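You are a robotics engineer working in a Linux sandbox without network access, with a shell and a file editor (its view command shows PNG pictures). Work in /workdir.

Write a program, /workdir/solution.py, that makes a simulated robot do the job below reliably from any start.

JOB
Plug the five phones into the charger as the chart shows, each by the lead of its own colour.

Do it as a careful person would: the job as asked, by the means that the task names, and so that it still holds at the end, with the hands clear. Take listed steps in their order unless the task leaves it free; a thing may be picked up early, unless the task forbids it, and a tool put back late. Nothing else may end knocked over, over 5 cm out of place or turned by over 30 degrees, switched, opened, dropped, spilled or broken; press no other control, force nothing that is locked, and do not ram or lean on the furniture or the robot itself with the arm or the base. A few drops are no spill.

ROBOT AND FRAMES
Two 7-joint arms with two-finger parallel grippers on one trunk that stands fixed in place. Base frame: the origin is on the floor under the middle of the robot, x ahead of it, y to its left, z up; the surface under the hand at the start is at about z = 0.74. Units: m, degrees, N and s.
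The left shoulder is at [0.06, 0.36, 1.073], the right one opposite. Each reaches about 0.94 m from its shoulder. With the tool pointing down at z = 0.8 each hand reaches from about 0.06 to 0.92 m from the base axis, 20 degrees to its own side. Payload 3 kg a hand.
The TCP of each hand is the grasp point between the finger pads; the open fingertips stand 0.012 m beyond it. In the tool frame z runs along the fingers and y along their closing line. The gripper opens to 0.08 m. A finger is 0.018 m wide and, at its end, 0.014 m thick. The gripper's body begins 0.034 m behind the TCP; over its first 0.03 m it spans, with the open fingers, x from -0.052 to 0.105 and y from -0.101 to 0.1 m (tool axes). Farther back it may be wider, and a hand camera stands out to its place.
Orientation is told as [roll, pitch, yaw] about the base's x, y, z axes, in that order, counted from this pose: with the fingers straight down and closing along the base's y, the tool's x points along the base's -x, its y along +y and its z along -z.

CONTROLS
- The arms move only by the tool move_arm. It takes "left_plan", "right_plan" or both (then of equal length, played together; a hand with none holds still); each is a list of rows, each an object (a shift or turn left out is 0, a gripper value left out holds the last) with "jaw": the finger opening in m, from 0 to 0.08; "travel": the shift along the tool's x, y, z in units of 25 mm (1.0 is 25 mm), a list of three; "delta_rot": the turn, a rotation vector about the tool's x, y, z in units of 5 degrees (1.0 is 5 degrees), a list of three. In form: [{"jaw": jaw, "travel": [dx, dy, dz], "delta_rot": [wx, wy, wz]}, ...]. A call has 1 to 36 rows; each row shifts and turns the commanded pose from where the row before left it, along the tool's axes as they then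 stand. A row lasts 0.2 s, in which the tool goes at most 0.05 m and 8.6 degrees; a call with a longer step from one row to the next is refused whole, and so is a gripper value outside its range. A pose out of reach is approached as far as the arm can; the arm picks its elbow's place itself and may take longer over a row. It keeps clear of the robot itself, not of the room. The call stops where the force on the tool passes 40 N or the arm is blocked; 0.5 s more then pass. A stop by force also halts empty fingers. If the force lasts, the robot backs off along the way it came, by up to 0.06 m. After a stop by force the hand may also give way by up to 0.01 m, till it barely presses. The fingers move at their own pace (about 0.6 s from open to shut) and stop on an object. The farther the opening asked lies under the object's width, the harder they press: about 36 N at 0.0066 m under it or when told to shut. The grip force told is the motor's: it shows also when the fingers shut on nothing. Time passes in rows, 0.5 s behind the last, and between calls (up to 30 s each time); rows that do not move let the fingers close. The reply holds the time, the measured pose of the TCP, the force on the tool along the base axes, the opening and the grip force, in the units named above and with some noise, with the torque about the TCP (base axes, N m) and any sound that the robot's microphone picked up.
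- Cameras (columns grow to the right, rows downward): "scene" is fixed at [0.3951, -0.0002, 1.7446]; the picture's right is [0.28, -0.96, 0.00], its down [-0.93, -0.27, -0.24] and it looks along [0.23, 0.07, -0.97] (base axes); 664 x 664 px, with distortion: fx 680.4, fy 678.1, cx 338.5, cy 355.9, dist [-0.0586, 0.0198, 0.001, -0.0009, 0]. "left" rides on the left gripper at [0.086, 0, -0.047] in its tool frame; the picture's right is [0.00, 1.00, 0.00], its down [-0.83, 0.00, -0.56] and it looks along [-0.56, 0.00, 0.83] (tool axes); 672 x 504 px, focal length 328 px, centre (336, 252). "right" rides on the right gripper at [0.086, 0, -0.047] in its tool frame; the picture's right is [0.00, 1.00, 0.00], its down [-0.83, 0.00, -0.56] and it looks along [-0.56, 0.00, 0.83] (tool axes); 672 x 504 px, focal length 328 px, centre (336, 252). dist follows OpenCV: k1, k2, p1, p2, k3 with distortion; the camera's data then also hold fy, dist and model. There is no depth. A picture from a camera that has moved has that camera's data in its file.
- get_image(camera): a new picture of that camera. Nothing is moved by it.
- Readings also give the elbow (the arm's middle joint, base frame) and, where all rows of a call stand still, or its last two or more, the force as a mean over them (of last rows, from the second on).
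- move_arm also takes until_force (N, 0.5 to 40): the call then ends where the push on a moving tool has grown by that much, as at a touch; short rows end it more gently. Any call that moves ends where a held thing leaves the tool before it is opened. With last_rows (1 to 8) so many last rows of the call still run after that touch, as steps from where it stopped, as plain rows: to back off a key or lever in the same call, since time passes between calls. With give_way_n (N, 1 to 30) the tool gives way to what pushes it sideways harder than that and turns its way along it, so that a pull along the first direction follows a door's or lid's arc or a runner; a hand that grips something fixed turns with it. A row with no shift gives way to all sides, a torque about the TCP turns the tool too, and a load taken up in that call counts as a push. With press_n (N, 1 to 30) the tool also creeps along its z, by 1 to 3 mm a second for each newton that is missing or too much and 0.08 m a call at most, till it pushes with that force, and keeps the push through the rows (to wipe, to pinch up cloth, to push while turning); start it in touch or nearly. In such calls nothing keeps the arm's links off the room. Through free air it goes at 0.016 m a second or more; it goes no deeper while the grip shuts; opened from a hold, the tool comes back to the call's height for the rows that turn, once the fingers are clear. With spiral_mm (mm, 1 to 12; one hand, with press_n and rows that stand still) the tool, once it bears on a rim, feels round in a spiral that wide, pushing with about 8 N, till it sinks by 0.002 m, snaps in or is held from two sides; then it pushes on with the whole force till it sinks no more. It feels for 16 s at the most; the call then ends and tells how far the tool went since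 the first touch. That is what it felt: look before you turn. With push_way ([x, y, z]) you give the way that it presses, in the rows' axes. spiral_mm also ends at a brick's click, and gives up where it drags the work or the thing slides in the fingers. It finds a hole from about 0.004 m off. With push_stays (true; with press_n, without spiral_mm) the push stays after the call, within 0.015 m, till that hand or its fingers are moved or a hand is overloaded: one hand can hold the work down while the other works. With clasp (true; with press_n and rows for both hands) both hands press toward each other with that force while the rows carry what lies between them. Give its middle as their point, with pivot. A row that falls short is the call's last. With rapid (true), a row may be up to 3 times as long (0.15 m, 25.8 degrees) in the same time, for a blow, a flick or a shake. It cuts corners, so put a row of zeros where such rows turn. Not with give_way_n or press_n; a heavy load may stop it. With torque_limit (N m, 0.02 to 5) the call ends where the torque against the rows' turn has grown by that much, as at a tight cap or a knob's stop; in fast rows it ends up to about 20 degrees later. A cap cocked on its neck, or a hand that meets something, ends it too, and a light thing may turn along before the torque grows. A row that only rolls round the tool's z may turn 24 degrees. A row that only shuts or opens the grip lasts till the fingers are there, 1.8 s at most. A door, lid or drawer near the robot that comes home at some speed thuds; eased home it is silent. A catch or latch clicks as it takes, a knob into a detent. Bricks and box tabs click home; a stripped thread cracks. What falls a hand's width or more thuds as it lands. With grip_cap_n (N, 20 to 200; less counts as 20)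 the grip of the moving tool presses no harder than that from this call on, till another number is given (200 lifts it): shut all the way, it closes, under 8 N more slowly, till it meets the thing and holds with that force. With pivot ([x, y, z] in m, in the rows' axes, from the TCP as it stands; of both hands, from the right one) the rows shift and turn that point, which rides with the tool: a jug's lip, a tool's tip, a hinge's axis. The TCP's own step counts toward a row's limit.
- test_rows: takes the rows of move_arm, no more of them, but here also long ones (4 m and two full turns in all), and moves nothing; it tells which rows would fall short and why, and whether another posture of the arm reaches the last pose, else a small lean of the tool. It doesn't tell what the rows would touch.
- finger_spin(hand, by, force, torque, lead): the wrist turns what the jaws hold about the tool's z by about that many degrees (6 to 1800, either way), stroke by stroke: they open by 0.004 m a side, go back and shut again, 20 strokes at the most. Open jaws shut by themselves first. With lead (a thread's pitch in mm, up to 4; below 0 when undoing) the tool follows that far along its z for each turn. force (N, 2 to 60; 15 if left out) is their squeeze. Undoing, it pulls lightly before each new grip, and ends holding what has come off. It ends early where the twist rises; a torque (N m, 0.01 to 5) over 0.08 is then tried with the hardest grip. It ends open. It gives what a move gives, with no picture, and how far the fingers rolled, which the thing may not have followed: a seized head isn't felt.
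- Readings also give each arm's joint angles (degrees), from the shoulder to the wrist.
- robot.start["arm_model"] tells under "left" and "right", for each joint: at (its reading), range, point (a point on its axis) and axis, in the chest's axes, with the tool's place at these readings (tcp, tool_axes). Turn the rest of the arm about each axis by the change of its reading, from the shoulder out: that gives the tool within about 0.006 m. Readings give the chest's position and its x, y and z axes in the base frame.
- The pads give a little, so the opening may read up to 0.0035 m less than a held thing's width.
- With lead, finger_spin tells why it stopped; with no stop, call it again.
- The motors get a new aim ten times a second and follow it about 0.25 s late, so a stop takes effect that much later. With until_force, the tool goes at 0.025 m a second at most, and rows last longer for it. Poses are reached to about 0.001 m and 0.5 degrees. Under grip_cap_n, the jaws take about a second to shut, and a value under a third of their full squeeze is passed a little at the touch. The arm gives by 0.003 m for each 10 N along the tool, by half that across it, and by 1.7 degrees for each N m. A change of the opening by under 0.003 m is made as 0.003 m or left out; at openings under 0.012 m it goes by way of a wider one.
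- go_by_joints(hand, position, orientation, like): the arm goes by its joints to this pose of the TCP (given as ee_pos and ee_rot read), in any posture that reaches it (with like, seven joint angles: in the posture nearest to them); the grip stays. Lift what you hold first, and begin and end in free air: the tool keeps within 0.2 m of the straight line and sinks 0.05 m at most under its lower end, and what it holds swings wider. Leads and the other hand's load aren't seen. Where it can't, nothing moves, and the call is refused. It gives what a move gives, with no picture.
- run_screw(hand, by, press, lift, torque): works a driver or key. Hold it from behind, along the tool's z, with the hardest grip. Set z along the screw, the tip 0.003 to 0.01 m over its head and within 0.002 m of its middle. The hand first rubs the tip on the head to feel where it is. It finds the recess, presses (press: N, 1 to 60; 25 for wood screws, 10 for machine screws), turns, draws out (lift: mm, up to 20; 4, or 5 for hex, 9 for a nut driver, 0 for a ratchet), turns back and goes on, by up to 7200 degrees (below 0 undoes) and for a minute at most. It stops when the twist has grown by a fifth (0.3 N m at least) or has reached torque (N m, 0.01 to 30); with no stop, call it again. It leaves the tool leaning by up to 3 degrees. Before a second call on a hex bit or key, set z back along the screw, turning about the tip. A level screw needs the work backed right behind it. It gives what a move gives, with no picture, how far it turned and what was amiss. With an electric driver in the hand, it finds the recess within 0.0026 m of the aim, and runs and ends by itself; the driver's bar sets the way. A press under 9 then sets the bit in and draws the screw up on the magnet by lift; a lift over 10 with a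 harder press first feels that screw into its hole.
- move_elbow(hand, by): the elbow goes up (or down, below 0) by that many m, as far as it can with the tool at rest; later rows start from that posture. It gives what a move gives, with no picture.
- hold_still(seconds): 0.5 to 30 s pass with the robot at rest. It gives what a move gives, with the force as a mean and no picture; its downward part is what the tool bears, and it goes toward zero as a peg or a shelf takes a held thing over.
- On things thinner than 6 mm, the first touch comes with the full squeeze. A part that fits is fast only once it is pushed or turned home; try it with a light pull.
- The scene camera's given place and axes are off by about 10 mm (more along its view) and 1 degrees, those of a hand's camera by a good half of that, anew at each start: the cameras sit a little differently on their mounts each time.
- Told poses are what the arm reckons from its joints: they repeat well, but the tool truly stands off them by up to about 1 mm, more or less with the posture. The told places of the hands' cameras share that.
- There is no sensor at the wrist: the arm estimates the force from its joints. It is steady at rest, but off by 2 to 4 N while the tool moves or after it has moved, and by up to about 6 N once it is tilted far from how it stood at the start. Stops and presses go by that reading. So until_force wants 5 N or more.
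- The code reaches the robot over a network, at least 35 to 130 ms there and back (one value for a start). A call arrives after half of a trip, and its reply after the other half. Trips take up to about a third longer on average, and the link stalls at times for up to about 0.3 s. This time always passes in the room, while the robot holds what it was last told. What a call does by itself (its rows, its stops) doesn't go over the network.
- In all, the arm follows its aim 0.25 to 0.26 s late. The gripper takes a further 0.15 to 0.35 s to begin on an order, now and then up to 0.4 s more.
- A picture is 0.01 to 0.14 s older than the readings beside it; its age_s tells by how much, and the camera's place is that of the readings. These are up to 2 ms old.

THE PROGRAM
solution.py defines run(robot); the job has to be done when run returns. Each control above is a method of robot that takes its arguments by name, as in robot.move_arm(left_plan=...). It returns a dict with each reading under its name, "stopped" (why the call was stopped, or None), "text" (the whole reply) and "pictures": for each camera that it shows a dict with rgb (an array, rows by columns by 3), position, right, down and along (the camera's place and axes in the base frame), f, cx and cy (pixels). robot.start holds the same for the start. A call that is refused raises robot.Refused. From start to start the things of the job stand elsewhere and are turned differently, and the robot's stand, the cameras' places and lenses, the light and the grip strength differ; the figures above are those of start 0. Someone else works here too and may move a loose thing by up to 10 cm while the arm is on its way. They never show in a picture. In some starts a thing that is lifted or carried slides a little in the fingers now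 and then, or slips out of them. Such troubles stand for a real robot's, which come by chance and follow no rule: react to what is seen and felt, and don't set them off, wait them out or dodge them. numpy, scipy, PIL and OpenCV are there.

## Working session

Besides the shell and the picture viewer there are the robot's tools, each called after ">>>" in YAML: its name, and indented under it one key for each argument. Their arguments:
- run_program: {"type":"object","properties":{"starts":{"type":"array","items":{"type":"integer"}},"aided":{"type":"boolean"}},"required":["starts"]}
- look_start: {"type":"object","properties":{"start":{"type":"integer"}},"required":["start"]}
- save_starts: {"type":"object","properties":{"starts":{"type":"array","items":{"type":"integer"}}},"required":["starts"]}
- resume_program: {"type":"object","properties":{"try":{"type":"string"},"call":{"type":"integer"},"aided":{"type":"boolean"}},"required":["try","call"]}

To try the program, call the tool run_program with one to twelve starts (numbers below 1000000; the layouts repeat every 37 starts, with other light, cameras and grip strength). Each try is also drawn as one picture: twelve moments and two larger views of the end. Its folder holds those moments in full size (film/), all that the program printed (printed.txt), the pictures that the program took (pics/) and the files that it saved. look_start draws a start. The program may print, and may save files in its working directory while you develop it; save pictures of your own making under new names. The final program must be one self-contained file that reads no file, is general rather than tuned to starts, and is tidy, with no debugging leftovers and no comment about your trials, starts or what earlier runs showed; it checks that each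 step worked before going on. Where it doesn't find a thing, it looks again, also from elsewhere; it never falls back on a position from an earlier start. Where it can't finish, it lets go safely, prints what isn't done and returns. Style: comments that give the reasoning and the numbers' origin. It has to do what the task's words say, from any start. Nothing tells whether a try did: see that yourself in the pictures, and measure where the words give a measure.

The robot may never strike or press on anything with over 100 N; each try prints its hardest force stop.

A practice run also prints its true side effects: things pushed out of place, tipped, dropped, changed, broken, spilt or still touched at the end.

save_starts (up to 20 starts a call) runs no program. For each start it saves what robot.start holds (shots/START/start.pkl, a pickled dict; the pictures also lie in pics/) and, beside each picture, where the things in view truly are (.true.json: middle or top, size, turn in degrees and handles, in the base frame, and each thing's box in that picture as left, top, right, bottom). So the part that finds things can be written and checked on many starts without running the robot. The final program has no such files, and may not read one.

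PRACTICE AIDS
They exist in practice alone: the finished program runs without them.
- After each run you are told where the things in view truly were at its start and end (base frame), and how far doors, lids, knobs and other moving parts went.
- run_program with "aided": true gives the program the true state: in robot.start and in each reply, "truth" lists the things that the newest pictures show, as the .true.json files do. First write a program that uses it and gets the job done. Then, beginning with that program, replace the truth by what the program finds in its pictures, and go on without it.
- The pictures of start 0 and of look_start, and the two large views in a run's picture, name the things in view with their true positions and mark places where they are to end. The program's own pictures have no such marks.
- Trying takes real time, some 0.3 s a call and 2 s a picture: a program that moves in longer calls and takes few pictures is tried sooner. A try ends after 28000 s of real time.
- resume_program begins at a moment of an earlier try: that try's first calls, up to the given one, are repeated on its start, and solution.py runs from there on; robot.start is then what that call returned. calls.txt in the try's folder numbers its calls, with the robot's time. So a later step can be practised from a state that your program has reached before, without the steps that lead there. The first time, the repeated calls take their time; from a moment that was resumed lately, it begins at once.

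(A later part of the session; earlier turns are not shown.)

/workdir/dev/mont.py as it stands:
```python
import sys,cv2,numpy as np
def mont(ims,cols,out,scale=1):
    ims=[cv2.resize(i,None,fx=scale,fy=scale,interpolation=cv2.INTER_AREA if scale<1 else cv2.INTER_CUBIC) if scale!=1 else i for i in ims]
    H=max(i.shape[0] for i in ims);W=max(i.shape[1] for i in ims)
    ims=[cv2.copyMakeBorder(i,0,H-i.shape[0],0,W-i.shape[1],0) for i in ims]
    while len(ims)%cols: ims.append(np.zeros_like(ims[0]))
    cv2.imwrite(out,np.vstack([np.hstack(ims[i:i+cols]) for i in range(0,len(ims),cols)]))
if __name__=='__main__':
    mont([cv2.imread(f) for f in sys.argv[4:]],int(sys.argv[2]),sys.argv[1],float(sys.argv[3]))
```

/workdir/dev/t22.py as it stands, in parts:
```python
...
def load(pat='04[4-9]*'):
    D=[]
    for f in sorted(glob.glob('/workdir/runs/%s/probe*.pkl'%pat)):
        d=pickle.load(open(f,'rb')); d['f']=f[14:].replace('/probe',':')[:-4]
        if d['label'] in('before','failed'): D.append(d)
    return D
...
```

View /workdir/v/a.png

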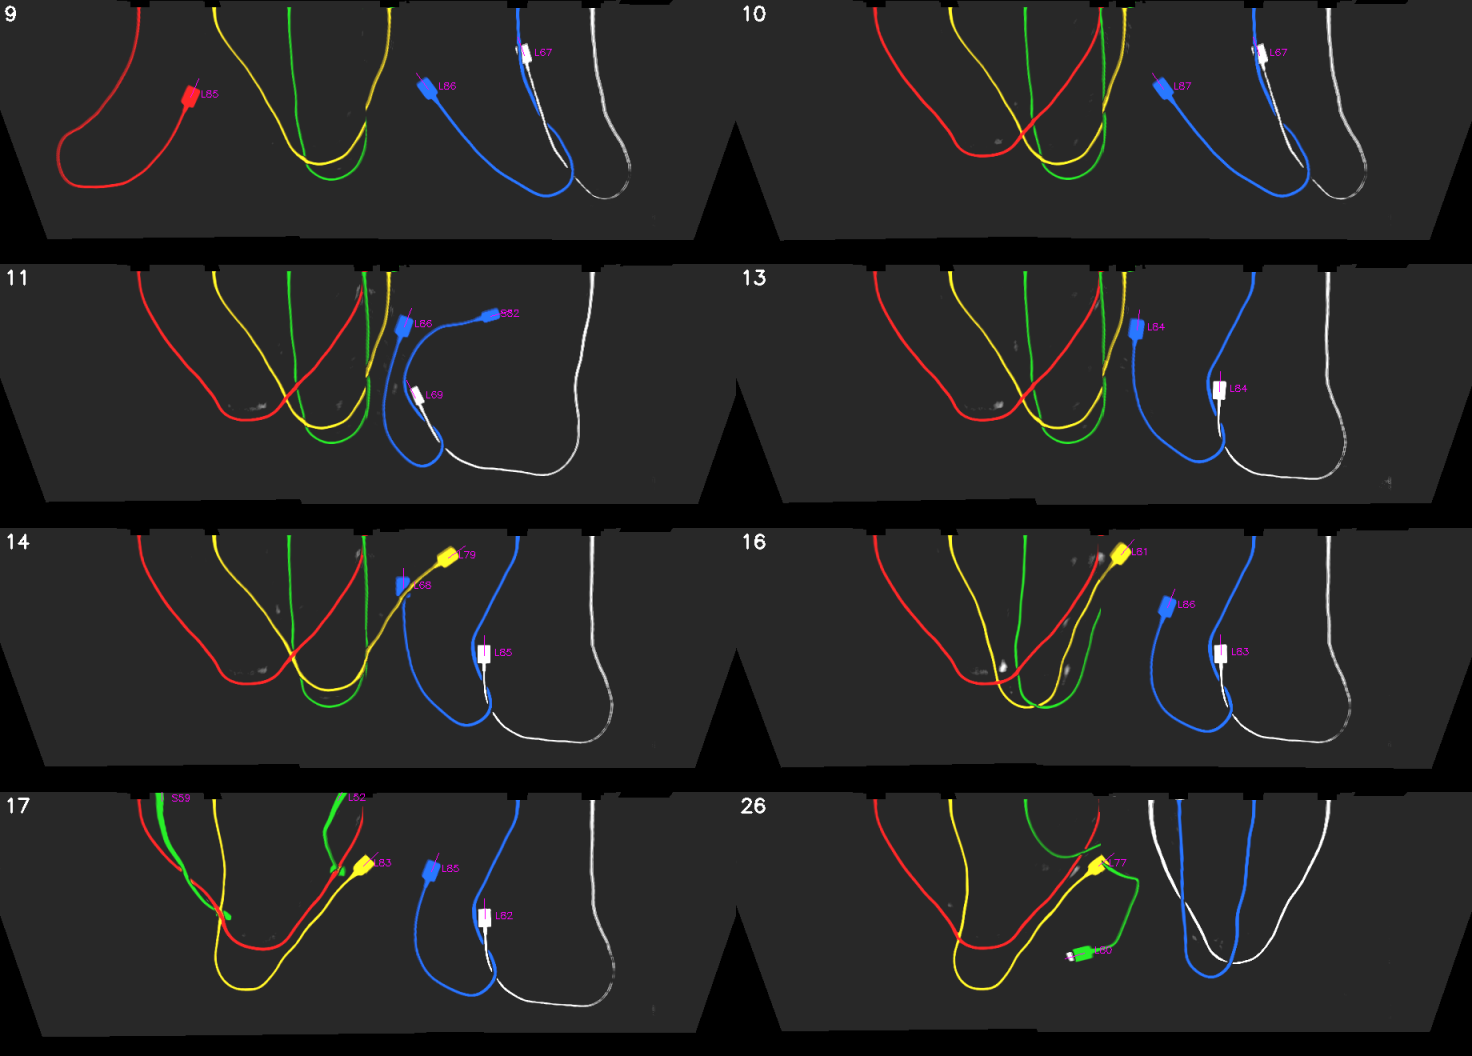

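```bash
cd /workdir; R=runs/072_start1055; python3 dev/mont.py v/a.png 2 0.8 $R/map00.png $R/map01.png $R/map02.png $R/map03.png; python3 - <<'EOF'
import pickle,numpy as np
P=pickle.load(open('/workdir/runs/072_start1055/places.pkl','rb'))
for k in (1,2,3): print(k,P[k][0],{s:(np.round(p[0][:2]*1e3).tolist(),round(p[1])) for s,p in P[k][1].items() if s in(3,4,8,9)})
EOF
grep -A6 "survey 10\|survey 13" $R/log.txt; ls runs | awk -F'start' '{ if ($2%37==19) print $0}' | tr '\n' ' '
```

```text
1 [5] {4: ([-112.0, -35.0], 37), 8: ([-71.0, -85.0], 38), 3: ([-133.0, -174.0], -6), 9: ([-139.0, -235.0], -7)}
2 [5, 9] {4: ([-112.0, -35.0], 36), 8: ([-71.0, -85.0], 37), 3: ([-129.0, -172.0], -19)}
3 [5, 8, 9] {4: ([-111.0, -35.0], 36), 3: ([-70.0, -155.0], 18)}
== survey 10 [0, 1, 2, 5, 6, 7, 8, 9] t 479
white large [-0.07  -0.155] 18.5 right False 0.017 1.65
  near large [-0.071 -0.154] 17.0 0.74 pitch 15
  grasp False [-0.079 -0.157] 0.0 -10 4.4 0.017 1.92
  down [ 0.65 -0.71  0.25] None
  gap 0.0158
  put down at [-0.178 -0.024] 25.0
--
== survey 13 [0, 1, 2, 5, 6, 7, 8, 9] t 588
blue large [-0.082 -0.002] -7.6 right False 0.017 0.14
  near large [-0.083 -0.001] -7.75 0.85 pitch 15
  grasp False [-0.092  0.   ] 0.0 -10 4.4 0.017 0.45
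  down [ 0.002  0.318 -0.245] None
  gap 0.016
  put down at [-0.118 -0.036] -24.5
020_start19 036_start56 038_start130 039_start167 059_start241 072_start1055 
```

View /workdir/v/a.png

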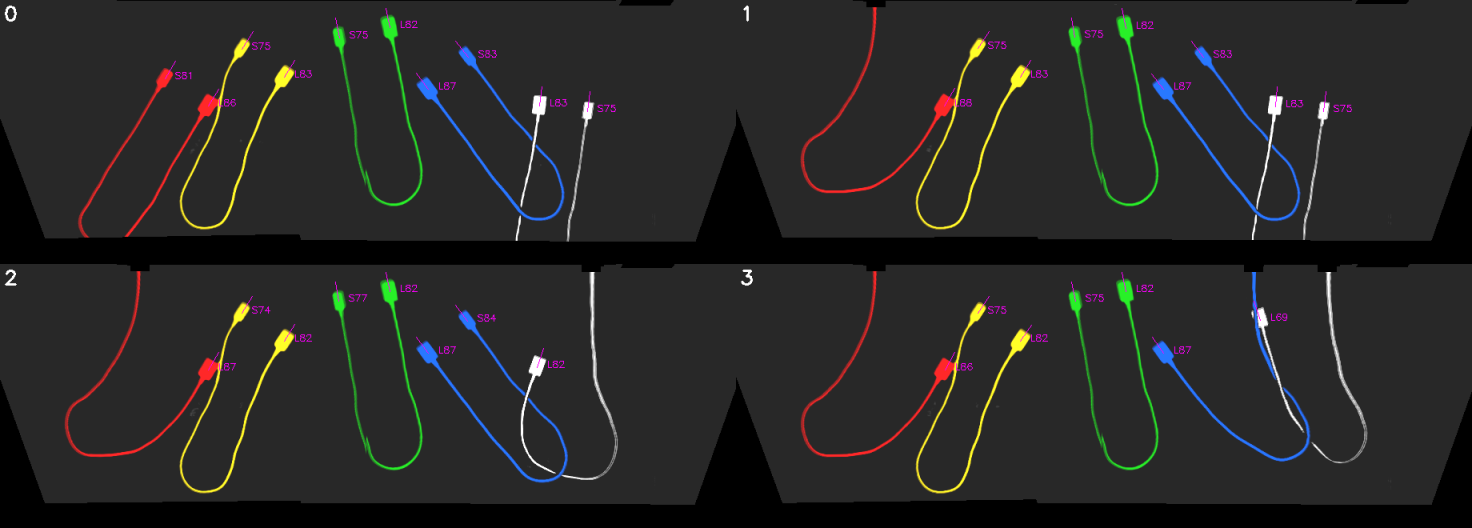

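```bash
cd /workdir && ls dev/src && wc -l dev/src/* && cat dev/final.sh && cat dev/mk.sh && ls runs | tail -20
```

```text
a_head.py
b_cam.py
c_pads.py
d_rack.py
e_chart.py
f_table.py
g_arm.py
h_setup.py
i_plan.py
i_then_hold.py
j_job.py
   28 dev/src/a_head.py
  106 dev/src/b_cam.py
   62 dev/src/c_pads.py
  121 dev/src/d_rack.py
   94 dev/src/e_chart.py
  254 dev/src/f_table.py
  113 dev/src/g_arm.py
   69 dev/src/h_setup.py
  376 dev/src/i_plan.py
   90 dev/src/i_then_hold.py
  422 dev/src/j_job.py
 1735 total
#!/bin/bash
cd /workdir; cat dev/src/*.py | grep -vE '^\s*(log\(|snap\(self, views\)|finish\(job\))' > solution.py; python3 -m py_compile solution.py && wc -l solution.py
#!/bin/bash
cd /workdir; cat dev/src/*.py $@ > solution.py; python3 -m py_compile solution.py && wc -l solution.py
066_start253
066_start254
066_start255
066_start256
066_start257
066_start258
066_start259
066_start260
066_start261
066_start262
072_start1037
072_start1055
072_start1064
072_start1068
072_start1086
072_start257
072_start260
073_start1086
074_start1086
075_start257
```

```bash
cd /workdir && cat dev/src/j_job.py
```

```text
# ---------------------------------------------------------------- the job

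# Moves with one plug. Each crossing in a braid of cords takes up to three to undo, and
# the last six are kept for laying the plug straight and putting it in.
MAX_TRIES = 24
# A socket takes the tongue from 1.5 mm and 5 degrees off. These aims are tried in turn (degrees
# nose up, mm left, mm up). A plug whose sleeve lay on a cord is held 6 degrees nose down;
# sideways the fingers centre it, so its height is the next thing in doubt.
SEARCH = ((0, 0, 0), (6, 0, 1), (0, 0, 2), (0, 0, -2), (0, 1.5, 0), (0, -1.5, 0))
# Where the hands look at the table from (x, y of the left and right one, z, pitch): first
# from over the leads, and if that shows nothing to do, from elsewhere.
SURVEYS = ((-0.14, 0.20, -0.13, 0.22, 14), (-0.20, 0.30, -0.22, 0.24, 14), (-0.12, 0.13, -0.17, 0.17, 5))
# A move: a plug, a grasp on it, whether it is to go in now, and the exposure of places for it.
Move = namedtuple("Move", "plug grasp due exposure")


class Job:
    """The work on the ten plugs, one move at a time, each after a new look at the table."""

    def __init__(self, arms, sockets):
        self.arms, self.sockets = arms, sockets
        self.mates = {socket: sockets[colour, "small" if kind == "large" else "large"]
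                      for (colour, kind), socket in sockets.items()}
        self.seated = set()
        self.tries = dict.fromkeys(self.mates, 0)
        self.failures = dict.fromkeys(self.mates, 0)
        self.tried = []
        self.held = None
        self.table = None
        self.plugs = {}

    def left_over(self):
        return ", ".join(" ".join(key) for key, socket in self.sockets.items() if socket not in self.seated)

    def clear_for(self, arm):
        for other in self.arms:
            if other is not arm:
                other.park()

    # ------------------------------------------------------------ looking

    def loose_kinds(self, colour):
        return [kind for kind in SHAPES if self.sockets[colour, kind] not in self.seated]

    def survey(self, x, left, right, z, pitch):
        """Look at the whole table with both hands; note which plugs are in and where the rest lie."""
        # The hand that is at work gets out of the way first.
        views = [arm.look_from([x, left if arm.side > 0 else right, z], tool_axes(pitch=pitch), OPEN)
                 for arm in sorted(self.arms, key=lambda arm: arm.parked)]
        for (colour, kind), socket in self.sockets.items():
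            if socket in self.seated and is_plugged(views, socket, colour, kind) is False:
                log("not plugged", colour, kind)
                print(f"The {kind} {colour} plug has come out again.")
                self.seated.remove(socket)
        self.table = TableMap(views, self.seated, (-0.33, -0.42), (0.0, 0.50), MM)
        self.plugs = {}
        for colour in COLOURS:
            wanted = self.loose_kinds(colour)
            for plug in self.table.plugs(colour, wanted) if wanted else []:
                if plug.score > 0.5 and wanted:
                    # From this far the size may be mistaken; the near look settles it.
                    kind = plug.kind if plug.kind in wanted else wanted[0]
                    wanted.remove(kind)
                    self.plugs[colour, kind] = plug._replace(kind=kind)
            if len(wanted) == 1:
                self.find_by_cord(colour, wanted[0])
        snap(self, views)

    def find_by_cord(self, colour, kind):
        """Note where the cord of a hidden plug ends."""
        found = [plug for plug in self.plugs.values() if plug.colour == colour]
        # A seated end's cord hangs in the air, so a slanting view shifts it sideways.
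        lane = SOCKETS[self.mates[self.sockets[colour, kind]], 1] + np.arange(-25, 26, 2) * MM
        starts = [sleeve(found[0])] if found else [Frame([-0.02, y, 0]) for y in lane]
        plug = self.table.far_end(colour, kind, starts)
        if plug:
            self.plugs[colour, kind] = plug

    def look_closely(self, arm, plug, around):
        """The plug and the table round it from 0.18 m above."""
        yaw = np.clip(around.yaw, -45, 45)
        centre = (plug.frame.origin + around.origin) / 2
        spot, half = Frame(centre, yaw), 0.10 + np.abs(plug.frame.origin - centre)[:2]
        for ahead, height, pitch in ((0.04, 0.115, 15), (0.0, 0.14, 5)):
            # Where the arm cannot get over the plug, the camera has to look farther ahead.
            while pitch > -10 and arm.spare_reach(spot.world([ahead, 0, height]),
                                                  tool_axes(0, pitch, yaw)) < 0.01:
                pitch, ahead = pitch - 5, ahead - 0.008
            view = arm.look_from(spot.world([ahead, 0, height]), tool_axes(0, pitch, yaw), OPEN)
            table = TableMap([view], self.seated, centre[:2] - half, centre[:2] + half, MM / 2)
            for near in table.plugs(plug.colour, self.loose_kinds(plug.colour)):
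                log("  near", near.kind, near.frame.origin[:2], near.frame.yaw, near.score, "pitch", pitch)
                if (distance(near.frame, plug.frame) < 0.025
                        and near.score > np.clip(plug.score - 0.05, 0.6, 0.75)):
                    return near, table
        # Its cord may be seen all the same.
        return plug._replace(score=0.0), table

    # ------------------------------------------------------------ choosing

    def grasps(self, plug, table, arms):
        others = [other for other in self.plugs.values() if distance(other.frame, plug.frame) > 8 * MM]
        mate = self.mates[self.sockets[plug.colour, plug.kind]]
        return Grasps(arms, table, plug, mate, others, self.seated, self.tried)

    def choose(self):
        """The best next move, or None if there is none."""
        loose = {self.sockets[key]: plug for key, plug in self.plugs.items()}
        order = Order({socket: plug.frame.origin for socket, plug in loose.items()}, self.mates)
        seated = frozenset(self.seated)
        grasps = {socket: self.grasps(plug, self.table, self.arms) for socket, plug in loose.items()}
        # A twist is undone first of all, by laying the upper plug across the other.
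        for socket, plug in loose.items():
            grasp = grasps[socket].to_untwist()
            if grasp and self.tries[socket] < MAX_TRIES - 6:
                return Move(plug, grasp, False, functools.partial(off_goal, grasps[socket].untwisted))
        at_rack = {socket: cornered(plug.frame.origin) for socket, plug in loose.items()}
        moves = []
        for socket, plug in loose.items():
            # A plug that two moves have not brought to safety is left, unless it is at the rack.
            threatened = [other for other, hazard in order.threatened(socket, seated).items()
                          if hazard > 0.55 and self.tries[other] < 2 + 5 * at_rack[other]]
            direct = grasps[socket].to_insert(socket)
            # Either this plug goes in or is laid better, or one that is in its way is taken away.
            if direct:
                harm = sum(1.5 + 3 * at_rack[other] for other in threatened)
                offers = [(socket, direct, harm, True)]
                offers += [(other, grasps[other].to_move, 0.1, False) for other in threatened]
            else:
                offers = [(socket, grasps[socket].to_move, 0.0, not threatened)]
                offers += [(other, grasps[other].to_move, 0.6, False) for other in loose
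                           if other != socket and distance(loose[other].frame, plug.frame) < 0.04]
            for own, grasp, cost, due in offers:
                if grasp and self.tries[own] < MAX_TRIES:
                    cost += order.cost(socket, seated) + grasp.cost + 0.2 * self.tries[own]
                    exposure = functools.partial(order.exposure, own, socket, seated)
                    moves.append((cost, Move(loose[own], grasp, due, exposure)))
        return min(moves, key=lambda entry: entry[0])[1] if moves else None

    # ------------------------------------------------------------ handling

    def take(self, grasp):
        """Pinch the thing; True if the opening then tells that the fingers hold it."""
        arm = grasp.arm
        tcp, axes = tool_pose(grasp.frame, grasp.pitch, grasp.height)
        run_in = grasp.run_in * grasp.frame.axes[:, 0]
        arm.move((tcp + run_in + CARRY * UP, axes), jaw=grasp.opening, rest=2)
        stopped = arm.move((tcp + run_in + 12 * MM * UP, axes), step=0.005, until_force=12)
        stopped = stopped or arm.move((tcp + run_in, axes), step=0.002, until_force=12)
        log("  down", (arm.tcp - tcp) / MM, stopped and "TOUCH")
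        # On a cord the fingers stop 4 mm up, and still get hold of a plug's upper half.
        if stopped and grasp.height + arm.tcp[2] - tcp[2] > HIGH + MM:
            return False
        if grasp.run_in:
            arm.shift(-run_in, step=0.003, until_force=8)
        self.held = grasp
        arm.grip(0.0)
        log("  gap", arm.gap)
        # A twisted cord may keep its plug rolled by some 25 degrees. The fingers then get it by
        # two edges, at most 2 mm farther apart than its sides; rolled with it, they get it flat.
        if grasp.width > CORD and -0.2 * MM < arm.gap - grasp.width < 2 * MM:
            for tcp, axes in rolled_poses(grasp, self.seated):
                arm.grip(grasp.opening)
                arm.move((tcp + 12 * MM * UP, axes), step=0.005)
                arm.move((tcp, axes), step=0.002, until_force=12)
                arm.grip(0.0)
                log("  rolled", arm.axes[2, 1], arm.gap)
                if holds(grasp):
                    break
        return holds(grasp)

    def let_go(self, arm, aside=0.0, room=ROOM):
        """Open the fingers by no more than is needed, and draw them straight up."""
        arm.shift([0, aside, 0], jaw=arm.gap + room, rest=5)
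        self.held = None
        arm.shift(15 * MM * UP, step=0.003, rest=0)
        arm.move((np.r_[arm.tcp[:2], 0.1], arm.axes), step=0.02, rest=0)

    def lift(self, plug, grasp):
        """Raise what is held, drawing it back from the rack and from under any cord on its tongue."""
        arm = grasp.arm
        if grasp.width == CORD:
            return arm.shift(DRAG * UP, step=0.006, rest=0)
        nose = outline(plug)[:, 0].max()
        back = Frame([min(0.0, -0.03 - nose), 0, 0], grasp.heading).world([-0.008, 0, 0])
        tcp = arm.tcp + back
        return arm.move((tcp + 0.3 * CARRY * UP, arm.axes), (tcp + (CARRY - grasp.height) * UP, arm.axes),
                        step=0.012, rest=0)

    def overdraw(self, plug, grasp, places):
        """The cost of these places if a lead that is in at both ends lies over the plug's cord.
        Fingers on the plug take that lead along; drawing it 30 mm too far costs 1."""
        cost = 0.0
        for colour in (colour for colour in COLOURS if not self.loose_kinds(colour)):
            if grasp.width > CORD and self.table.passes_under(plug, colour):
                ends = SOCKETS[[self.sockets[colour, kind] for kind in SHAPES]]
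                length = np.linalg.norm(places[:, None] - ends, axis=2).sum(axis=1)
                cost += np.maximum(length - 0.85 * LEAD, 0) / 0.03
        return cost

    def carry_aside(self, plug, grasp, exposure):
        """Bring the lifted plug over a place where it is easy to take, or else back over its own."""
        arm, socket = grasp.arm, self.sockets[plug.colour, plug.kind]
        goal = free_spot(self.arms, self.table, plug, grasp, socket, self.mates[socket], self.seated,
                         lambda places: exposure(places) + self.overdraw(plug, grasp, places))
        goal = goal or grasp.frame
        log("  put down at", goal.origin[:2], goal.yaw)
        tcp, axes = tool_pose(goal, grasp.pitch, grasp.height + MM)
        # A free lead follows with hardly any force; 12 N is well above the reading's error of
        # 2 to 6 N, and tells that the cord has snagged or come taut.
        arm.move((np.r_[tcp[:2], arm.tcp[2]], axes), step=0.012, until_force=12)
        log("  carried", (arm.tcp - tcp)[:2] / MM, arm.reply["stopped"])

    def set_down(self, grasp):
        """Lower what is held, wherever the hand is, and let go of it."""
        arm = grasp.arm
        if holds(grasp):
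            height = tool_pose(grasp.frame, grasp.pitch, grasp.height + MM)[0][2]
            arm.move((np.r_[arm.tcp[:2], height], arm.axes), step=0.004, until_force=8)
        self.let_go(arm)

    def approach(self, arm, socket, hold):
        """Bring the tongue to 4 mm before the socket. The hand goes in a little to one
        side, lest a finger catch on the back of a neighbour."""
        touch, axes = at_socket(socket, hold)
        away = self.away(socket)
        for offset in [3 * away, 5 * away] if away else [0, 1, -1]:
            near = touch + np.array([-4, offset, 0]) * MM
            if arm.place(near - [0.01, 0, 0], axes, step=0.005):
                return False
            # Stopped this near, it is the tongue that has touched.
            if not arm.move((near, axes), step=0.002, until_force=8) or arm.tcp[0] > touch[0] - 6 * MM:
                return True
            log("  caught", (arm.tcp - touch) / MM)
        return False

    def away(self, socket):
        """The sign of the y that leads away from a port's only neighbour; else 0."""
        return sum(other - socket for other in neighbours(socket, self.seated))

    def push_home(self, plug, grasp, taken):
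        """Push straight till the plug snaps in; if it stands on the rim, aim a little otherwise."""
        arm, socket = grasp.arm, self.sockets[plug.colour, plug.kind]
        hold, aims = taken, iter(SEARCH)
        for _ in SEARCH:
            # A large plug may have lain tilted, or have tipped in the fingers. As the light
            # may be at fault if that does not help, every fourth try does without the picture.
            looks = plug.kind == "large" and self.failures[socket] % 4 < 3
            seen = seen_hold(arm, plug.colour, taken) if looks else hold
            if not (seen and holds(grasp)):
                log("  VETO")
                break
            if differ(seen, hold):
                hold, aims = seen, iter(SEARCH)
                if not (can_push(arm, socket, hold) and self.approach(arm, socket, hold)):
                    log("  CANNOT")
                    break
            tilt, y, z = next(aims)
            touch, axes = at_socket(socket, hold._replace(axes=Frame([0, 0, 0], pitch=-tilt).axes @ hold.axes))
            aim = touch + np.array([0, y + 0.7 * self.away(socket), z]) * MM
            arm.move((aim - [4 * MM, 0, 0], axes), step=0.001, rest=2)
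            # The catch takes 16 N, and a finger may rub on a neighbour. The arm gives 1 mm for
            # 4.5 N and stops late, which even at this pace adds 6 N to the limit.
            arm.move((aim + [0.019, 0, 0], axes), step=0.001, rest=0, until_force=25)
            log("  pushed", tilt, y, z, (arm.tcp - touch) / MM, arm.heard("snap"))
            if arm.heard("snap") and not arm.heard("pop"):
                return True
            # A tongue is 9 mm long at most; gone farther without a snap, the plug has slid in the fingers.
            slid = arm.tcp[0] - touch[0] > 10 * MM
            arm.move((np.r_[aim[0] - 4 * MM, arm.tcp[1:]], axes), step=0.003)
            if slid:
                break
        return False

    def insert(self, plug, grasp, hold):
        """Carry the lifted plug to its socket and push it home; True if it snapped in."""
        arm, socket = grasp.arm, self.sockets[plug.colour, plug.kind]
        touch, axes = at_socket(socket, hold)
        above = np.array([touch[0] - 0.014, touch[1], max(arm.tcp[2], touch[2] + 0.015)])
        if arm.move((above, axes), step=0.02):
            return False
        if self.approach(arm, socket, hold) and self.push_home(plug, grasp, hold):
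            self.seated.add(socket)
            self.let_go(arm, MM * self.away(socket), 3 * MM if neighbours(socket, self.seated) else ROOM)
            return True
        arm.move((np.r_[above[0], arm.tcp[1:]], arm.axes), (above, axes), step=0.005)
        return False

    def make_room(self, arm, socket):
        """Ease the neighbours of an empty port aside by 2 mm, with the backs of the
        fingers, so that the fingers can pass them with the plug."""
        tcp, axes = tool_pose(Frame([-0.027, SOCKETS[socket, 1], 0]), -10, PORT_Z - 5 * MM)
        arm.move((tcp + 0.04 * UP, axes), jaw=0.006, rest=4)
        if not arm.move((tcp, axes), step=0.003, until_force=8):
            arm.grip(0.022)
            log("  spread", arm.gap)
            arm.grip(0.012)
        arm.move((tcp + 0.06 * UP, axes), step=0.01, rest=0)

    def handle(self, plug, grasp, due, exposure):
        """One move: put the plug in if that is due and can be done, or else lay it elsewhere."""
        arm, socket = grasp.arm, self.sockets[plug.colour, plug.kind]
        self.tries[socket] += 1
        self.clear_for(arm)
        if neighbours(socket, self.seated):
            due = due and grasp.width > CORD
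            if due:
                self.make_room(arm, socket)
        near, table = self.look_closely(arm, plug, grasp.frame)
        if near.kind != plug.kind:
            # The near look is the better judge; but a large plug has to wait for its turn.
            socket, due = self.mates[socket], near.kind == "small"
        plug = near
        grasps = self.grasps(plug, table, [arm])
        direct = grasps.to_insert(socket) if due else None
        if not (direct or grasps.to_move):
            self.tried.append(grasp.frame.origin)
            return
        grasp = direct or grasps.to_move
        # From leaning fingers, the camera cannot tell a plug's tilt beyond 20 degrees; upright, it can to 30.
        if direct and self.failures[socket] % 2 and way_to_reach([arm], grasp.frame, self.seated, socket, [0]):
            grasp = grasp._replace(pitch=0)
        log("  grasp", bool(direct), grasp.frame.origin[:2], grasp.frame.yaw - plug.frame.yaw, grasp.pitch, grasp.height / MM, grasp.width, grasp.cost)
        self.tried.append(grasp.frame.origin)
        if not self.take(grasp):
            print(f"The fingers did not get hold of the {plug.kind} {plug.colour} plug.")
            self.let_go(arm)
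            return
        # The fingers have centred the plug; along and in height it is where it lay.
        shape = SHAPES[plug.kind]
        middle = plug.frame.origin + (shape.height + shape.width * abs(arm.axes[2, 1])) / 2 * UP
        tongue = (shape.length / 2 + shape.tongue) * grasp.frame.axes[:, 0]
        hold = Hold((middle + tongue - arm.tcp) @ arm.axes * [1, 0, 1], tool_axes(0, grasp.pitch, 0))
        if not self.lift(plug, grasp):
            if direct:
                if self.insert(plug, grasp, hold):
                    return
                self.failures[socket] += 1
                print(f"The {plug.kind} {plug.colour} plug did not go in, and has to be taken anew.")
            if holds(grasp):
                self.carry_aside(plug, grasp, exposure)
        if not holds(grasp):
            print(f"The {plug.kind} {plug.colour} plug has slipped in the fingers, or out of them.")
        self.set_down(grasp)

    def press_home(self, socket):
        """Straighten a seated plug and press it in once more, since fingers and cords that
        passed it may have left it askew or 2 mm out. Returns how far the fingers got with
        that; if they feel no plug, it is noted as loose."""
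        # A phone's plug is pinched by its body. In the charger there is no room for that: the
        # fingers close round the 6.5 mm sleeve, and press on the shoulders at half their height.
        x, opening, pinch = (-0.038, 0.022, 0.007) if socket < PORTS else (-0.018, 0.034, 0.0)
        tcp, axes = tool_pose(Frame([x, SOCKETS[socket, 1], 0]), -10, PORT_Z - 2.5 * MM)
        arm = max(self.arms, key=lambda arm: arm.spare_reach(tcp, axes))
        self.clear_for(arm)
        arm.move((tcp + 0.04 * UP, axes), jaw=opening, rest=3)
        if not arm.move((tcp, axes), step=0.004, until_force=8):
            arm.grip(pinch)
            if arm.gap > CORD:
                arm.move((tcp + [0.012, 0, 0], axes), step=0.001, rest=0, until_force=18)
                log("  pressed", socket, (arm.tcp - tcp) / MM, arm.heard("snap"))
        # The shoulders of a plug that is home stop the fingers after 6 mm.
        depth = arm.tcp[0] - tcp[0]
        if arm.gap < CORD or depth > 9.5 * MM:
            self.seated.remove(socket)
        self.let_go(arm, room=4 * MM)
        return depth

    def press_all(self):
        """Press all plugs home from right to left, and the charger's again while one is wedged."""
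        sockets = np.argsort(SOCKETS[:, 1]).tolist()
        for _ in range(3):
            depths = {socket: self.press_home(socket) for socket in sockets}
            sockets = [socket for socket in sockets if socket < PORTS]
            # Straight plugs stop the fingers alike, within 0.8 mm, and one that is wedged askew
            # over 1 mm earlier. The fingers free it sideways when they let go of its neighbour.
            wedged = min(sockets, key=depths.get)
            if self.left_over() or depths[wedged] > np.median([depths[own] for own in sockets]) - 0.9 * MM:
                return
        print(f"The plug in port {wedged + 1} may be left askew.")

    def work(self):
        """Go on until all plugs are in, have been pressed home, and are seen to be in."""
        misses, pressed = 0, False
        while misses < len(SURVEYS):
            self.survey(*SURVEYS[misses])
            if len(self.seated) < len(SOCKETS):
                move = self.choose()
                misses, pressed = 0 if move else misses + 1, False
                if move:
                    log(move[0].colour, move[0].kind, move[0].frame.origin[:2], move[0].frame.yaw, move[1].arm.hand, move[2], move[1].width, move[1].cost)
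                    self.handle(*move)
            elif pressed:
                return
            else:
                self.press_all()
                pressed = True
        raise Unfinished("no loose plug can be seen and taken")


def run(robot):
    arms = [Arm(robot, hand) for hand in SIDE]
    job = None
    try:
        for arm in arms:
            arm.park()
        rack = locate_rack(arms)
        for arm in arms:
            calibrate_on_rack(arm, rack)
            arm.park()
        job = Job(arms, learn_sockets(arms))
        job.work()
        print("All five phones are plugged in as the chart shows.")
    except (Unfinished, robot.Refused) as trouble:
        print(f"Not done: {trouble}. Plugs that are not in: {job.left_over() if job else 'all'}.")
        if job and job.held:
            job.set_down(job.held)
    for arm in arms:
        arm.park()
    finish(job)
```

```bash
cd /workdir && cat dev/src/a_head.py dev/src/i_then_hold.py dev/src/g_arm.py; cat dev/z_dev.py
```

```text
"""Plug five phones into a charger as its chart shows, each by the lead of its own colour.

1. Each hand calibrates its camera on its own finger pads and on the rack's ports.
2. The chart is read by comparing its digits with those on the charger.
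3. Move by move: survey the table, choose a plug, look at it from near, pinch it by its
   sides, carry it to its socket and push till it snaps. A plug that lies badly, or that
   another lead would bury, is first laid elsewhere, if need be by a pull on its cord.
4. All ten plugs are pressed home and looked at; one that has come out is put back.

Units are metres, degrees and newtons. Sizes of things were measured by triangulation
with the hand cameras; those of the robot are from its description.
"""
import functools
import itertools
from collections import namedtuple

import cv2
import numpy as np
from scipy import ndimage
from scipy.optimize import least_squares, linear_sum_assignment
from scipy.spatial.transform import Rotation

MM = 0.001
UP = np.array([0.0, 0.0, 1.0])
COLOURS = ("red", "yellow", "green", "blue", "white")
SIDE = {"left": 1, "right": -1}
TABLE_Z = 0.74



# ---------------------------------------------------------------- a plug in the fingers

# tip: the end of the plug's tongue in the tool's axes; axes: the tool's axes with which
# the plug is level and points into the rack.
Hold = namedtuple("Hold", "tip axes")
# Weights of red, green and blue that bring a lead out against the black charger.
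PAINTS = {"red": (2, -1, -1), "yellow": (1, 1, -2), "green": (-1, 2, -1), "blue": (-1, -1, 2),
          "white": (1, 1, 1)}
EDGE = 1.0   # mm, the radius of a plug's edges


def at_socket(socket, hold):
    """The pose in which the held plug's tip is at the socket's mouth."""
    return SOCKETS[socket] - hold.axes @ hold.tip, hold.axes


def differ(hold, other):
    """Whether two holds differ by more than a picture errs: 1.8 mm or 4 degrees."""
    turn = Rotation.from_matrix(hold.axes.T @ other.axes).magnitude()
    return np.linalg.norm(hold.tip - other.tip) > 1.8 * MM or np.degrees(turn) > 4


def holds(grasp):
    """Whether the opening fits what is meant to be held. The pads give by 1 to 3 mm;
    a wider gap has another cord in it, or the plug by its edges."""
    # Fingers that come from the front may push the plug back, and get its tongue, 5 mm narrower.
    narrowest = grasp.width - (5 * MM if grasp.run_in else 0)
    return narrowest - 3.3 * MM < grasp.arm.gap < grasp.width - 0.2 * MM


def rolled_poses(grasp, seated):
    """The grasp's pose rolled by 15 degrees to either side, where the hand can get there."""
    tcp, axes = tool_pose(grasp.frame, grasp.pitch, 0.0)
    for roll in np.radians([15, -15]):
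        turn = Rotation.from_rotvec(roll * grasp.frame.axes[:, 0]).as_matrix()
        # The lower finger, 14 mm thick, just clears the table.
        ends = grasp.frame.origin + (LOW + (grasp.opening / 2 + 14 * MM) * abs(np.sin(roll))) * UP
        pose = ends + turn @ (tcp - grasp.frame.origin), turn @ axes
        if grasp.arm.spare_reach(*pose) > 0 and clears_rack(*pose, seated):
            yield pose


def can_push(arm, socket, hold):
    """Whether the hand can get to where this hold has the plug home."""
    tcp, axes = at_socket(socket, hold)
    tcp = tcp + [0.01, 0, 0]
    roll, pitch, _ = Rotation.from_matrix(axes @ tool_axes()).as_euler("xyz", degrees=True)
    log("  wants", roll, pitch)
    return abs(roll) < 13 and -38 < pitch < 12 and arm.spare_reach(tcp, axes) > 0


def seen_hold(arm, colour, flat):
    """How a large plug sits in the fingers, from its upper and lower outline against the
    charger; None if that is not made out. flat is the hold if it lay flat when it was taken."""
    shape, view = SHAPES["large"], View(arm.picture(), arm.mount)
    ahead = np.array([shape.length / 2 + shape.tongue, 0, 0])

    def pixels(points):
        """Of points that are given in mm from the middle of the flat plug."""
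        return view.project(arm.tcp + (flat.tip + (points * MM - ahead) @ flat.axes) @ arm.axes.T)

    paint = balanced(view, table_before(view.position[1])) @ np.float32(PAINTS[colour])
    # This takes away the pale rim of the port, which is 3 px thick.
    paint = cv2.morphologyEx(paint, cv2.MORPH_OPEN, np.ones((5, 1)))
    # The outline is looked for between the sleeve and the body's rounded corners.
    beside = np.array([-6, -5, -4, 4, 5, 6])
    dark, bright = np.percentile(lookup(paint, pixels(grid([0], beside, np.arange(-11, 16)))), [10, 75])
    mask = np.clip((paint - dark) / max(0.6 * (bright - dark), 0.01), 0, 1).astype(np.float32)
    # Each pose is a roll, a pitch (nose down) and a height.
    poses = grid(np.arange(-15, 16, 1.5), np.arange(-24, 36, 1.0), np.arange(-5, 10, 0.3)).reshape(-1, 3)
    turns = Rotation.from_euler("xy", poses[:, :2], degrees=True).as_matrix()
    down = pixels(UP) - pixels(0 * UP)
    # The edge of a shadow can pass for that of a plug that is tipped far down. As it lay on
    # the table, its tongue was at most 2.5 mm lower than that of a flat one.
    scores = 0.015 * np.clip(poses[:, 2] + turns[:, 2] @ ahead / MM + 2.5, -8, 0)
    # From behind and above, the outline is the lower edge of the back and the upper one of the front.
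    for sign in (-1, 1):
        edge = grid([sign * (shape.length / 2 / MM - EDGE)], beside, [sign * (shape.height / 2 / MM - EDGE)])
        uv = pixels(edge.reshape(-1, 3) @ turns.transpose(0, 2, 1) + poses[:, 2, None, None] * UP)
        for off in (-1, -0.4, 0.4, 1):
            scores -= np.sign(off) * lookup(mask, uv + sign * (EDGE + off) * down).mean(axis=1) / 4
    # A plug in the deepest shadow scores 0.64.
    if scores.max() < 0.5:
        return None
    roll, pitch, height = poses[scores > scores.max() - 0.015].mean(axis=0)
    log("  seen", roll, pitch, height - 21 * np.sin(np.radians(pitch)), scores.max())
    turn = Rotation.from_euler("xy", [roll, pitch], degrees=True).as_matrix()
    return Hold(flat.tip + (turn @ ahead - ahead + height * MM * UP) @ flat.axes, turn.T @ flat.axes)


# ---------------------------------------------------------------- the arms

OPEN = 0.08
WRIST_LENGTH = 0.207   # from the TCP back to the wrist's last bend
WRIST_REACH = 0.797    # farthest that point gets from the shoulder with the elbow still bent


class Arm:
    """One arm. Its poses are given in self.frame: at first the base frame, later the
    rack's frame as this arm and its camera reckon it."""

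    def __init__(self, robot, hand):
        self.robot, self.hand, self.side = robot, hand, SIDE[hand]
        self.reply = start = robot.start
        self.shoulder = start["chest position"] + np.dot(start["arm_model"][hand]["point"][0],
                                                         start["chest axes"])
        self.last_joint = start["arm_model"][hand]["range"][-1]
        self.frame = Frame([0, 0, 0])
        self.mount = np.zeros(6)
        self.pad_edges = None
        self.parked = False

    @property
    def tcp(self):
        return self.frame.local(self.reply[self.hand + "_ee_pos"])

    @property
    def axes(self):
        return self.frame.axes.T @ tool_axes(*self.reply[self.hand + "_ee_rot"])

    @property
    def gap(self):
        return self.reply[self.hand + "_finger_gap"]

    def heard(self, sound):
        return any("heard" in line and sound in line for line in self.reply["text"].splitlines())

    def spare_reach(self, tcp, axes):
        """How much farther than this pose the arm could stretch."""
        wrist = self.frame.world(tcp - WRIST_LENGTH * axes[:, 2])
        return WRIST_REACH - np.linalg.norm(wrist - self.shoulder)

    def can_turn(self, place, yaw):
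        """Whether the last joint, which makes up for the arm's own bearing, allows this yaw."""
        joint = bearing(self.frame.world(place) - self.shoulder) - self.frame.yaw - yaw
        return self.last_joint[0] + 15 < joint < self.last_joint[1] - 15

    def play(self, rows, **options):
        """Play rows; returns why the arm stopped early, or None."""
        self.parked = False
        for first in range(0, len(rows), 36):
            plan = {self.hand + "_plan": rows[first:first + 36]}
            self.reply = self.robot.move_arm(**plan, **options)
            if self.reply["stopped"]:
                break
        return self.reply["stopped"]

    def move(self, *poses, step=0.04, jaw=None, rest=1, **options):
        """Go through the poses (tcp, axes) in straight lines, starting from the measured one."""
        tcp, axes = self.tcp, self.axes
        rows = []
        for goal, goal_axes in poses:
            turn = Rotation.from_matrix(axes.T @ goal_axes).as_rotvec(degrees=True)
            count = int(max(np.linalg.norm(goal - tcp) / step, np.linalg.norm(turn) / 7.5)) + 1
            for i in range(count):
                now = axes @ Rotation.from_rotvec(turn * i / count, degrees=True).as_matrix()
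                rows.append({"travel": ((goal - tcp) @ now / count / 0.025).tolist(),
                             "delta_rot": (turn / count / 5).tolist()})
            tcp, axes = goal, goal_axes
        if jaw is not None:
            rows[0]["jaw"] = float(jaw)
        return self.play(rows + [{}] * rest, **options)

    def shift(self, by, **options):
        return self.move((self.tcp + by, self.axes), **options)

    def place(self, tcp, axes, **options):
        """Move to a pose, and correct what the arm falls short of it by over 0.5 mm."""
        for _ in range(3):
            stopped = self.move((tcp, axes), **options)
            if stopped or np.linalg.norm(self.tcp - tcp) < 0.5 * MM:
                break
        return stopped

    def grip(self, opening):
        """Set the opening. A jolt that stops the call halts the fingers too, so it is told again."""
        for _ in range(2):
            if not self.play([{"jaw": float(opening)}, {}, {}]):
                break

    def picture(self):
        picture = self.robot.get_image(camera=self.hand)["pictures"][self.hand]
        turned = {key: picture[key] @ self.frame.axes for key in ("right", "down", "along")}
        return dict(picture, position=self.frame.local(picture["position"]), **turned,
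                    tcp=self.tcp, tool_axes=self.axes, gap=self.gap)

    def look_from(self, tcp, axes, jaw=None):
        """Take a picture from this pose, drawn toward the shoulder as far as the reach asks."""
        tcp = np.array(tcp, float)
        while self.spare_reach(tcp, axes) < 0.01:
            tcp += 0.005 * unit((self.frame.local(self.shoulder) - tcp) * [1, 1, 0])
        self.move((tcp, axes), jaw=jaw, rest=2)
        return View(self.picture(), self.mount)

    def park(self):
        """Out of the other arm's way: high, and before its own shoulder."""
        if not self.parked:
            place = self.frame.local([0.45, 0.42 * self.side, TABLE_Z + 0.26])
            above = np.r_[self.tcp[:2], max(self.tcp[2], place[2] - 0.12)]
            self.move((above, self.axes), (place, self.frame.axes.T @ tool_axes()), rest=0)
            self.parked = True

import pickle
LOG=[]; SNAPS=[]
def log(*a):
    LOG.append(' '.join(str(np.round(x,3 if np.ndim(x) and np.abs(x).max()<0.6 else 4 if abs(np.max(x))<0.1 else 2)) if isinstance(x,(float,np.ndarray,np.floating)) else str(x)[:90] for x in a))
    open('log.txt','a').write(LOG[-1]+'\n')
def snap(job,views):
    M=job.table; pal=np.array([[0,0,255],[0,220,255],[0,200,0],[255,80,0],[255,255,255]])
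    im=np.clip(sum((M.cords[c]+M.bodies[c])[...,None]*pal[i]*0.5 for i,c in enumerate(COLOURS))+M.seen[...,None]*40,0,255).astype(np.uint8)[::-1,::-1].copy()
    px=lambda p:(int(im.shape[1]-(p[1]-M.low[1])/MM),int(im.shape[0]-(p[0]-M.low[0])/MM))
    for (c,k),p in job.plugs.items():
        cv2.line(im,px(p.frame.origin),px(p.frame.world([0.025,0,0])),(255,0,255),1); cv2.putText(im,k[0].upper()+str(int(p.score*100)),px(p.frame.origin+[0,-0.012,0]),0,0.4,(255,0,255),1)
    cv2.putText(im,str(len(SNAPS)),(5,25),0,0.8,(255,255,255),2)
    cv2.imwrite('map%02d.png'%len(SNAPS),im); log('== survey',len(SNAPS),sorted(job.seated),'t',int(job.arms[0].reply['clock']))
    SNAPS.append((sorted(job.seated),{job.sockets[k]:(p.frame.origin,p.frame.yaw,p.score) for k,p in job.plugs.items()})); pickle.dump(SNAPS,open('places.pkl','wb'))
    pickle.dump(dict(last=[(v.picture) for v in views],mounts={a.hand:a.mount for a in job.arms},frames={a.hand:(a.frame.origin,a.frame.yaw) for a in job.arms},sockets=job.sockets),open('state.pkl','wb'))
def finish(job):
    import resource
    if job: print('MB',resource.getrusage(0).ru_maxrss//1024,'moves',sum(job.tries.values()),{k:v for k,v in job.tries.items() if v!=1})
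_play=Arm.play
def play(self,rows,**o):
    r=_play(self,rows,**o)
    if r and 'until_force' not in o or r and '40' in r: log('  STOP',r[:200],self.tcp)
    if self.heard('pop'): log('  POP')
    return r
Arm.play=play
```

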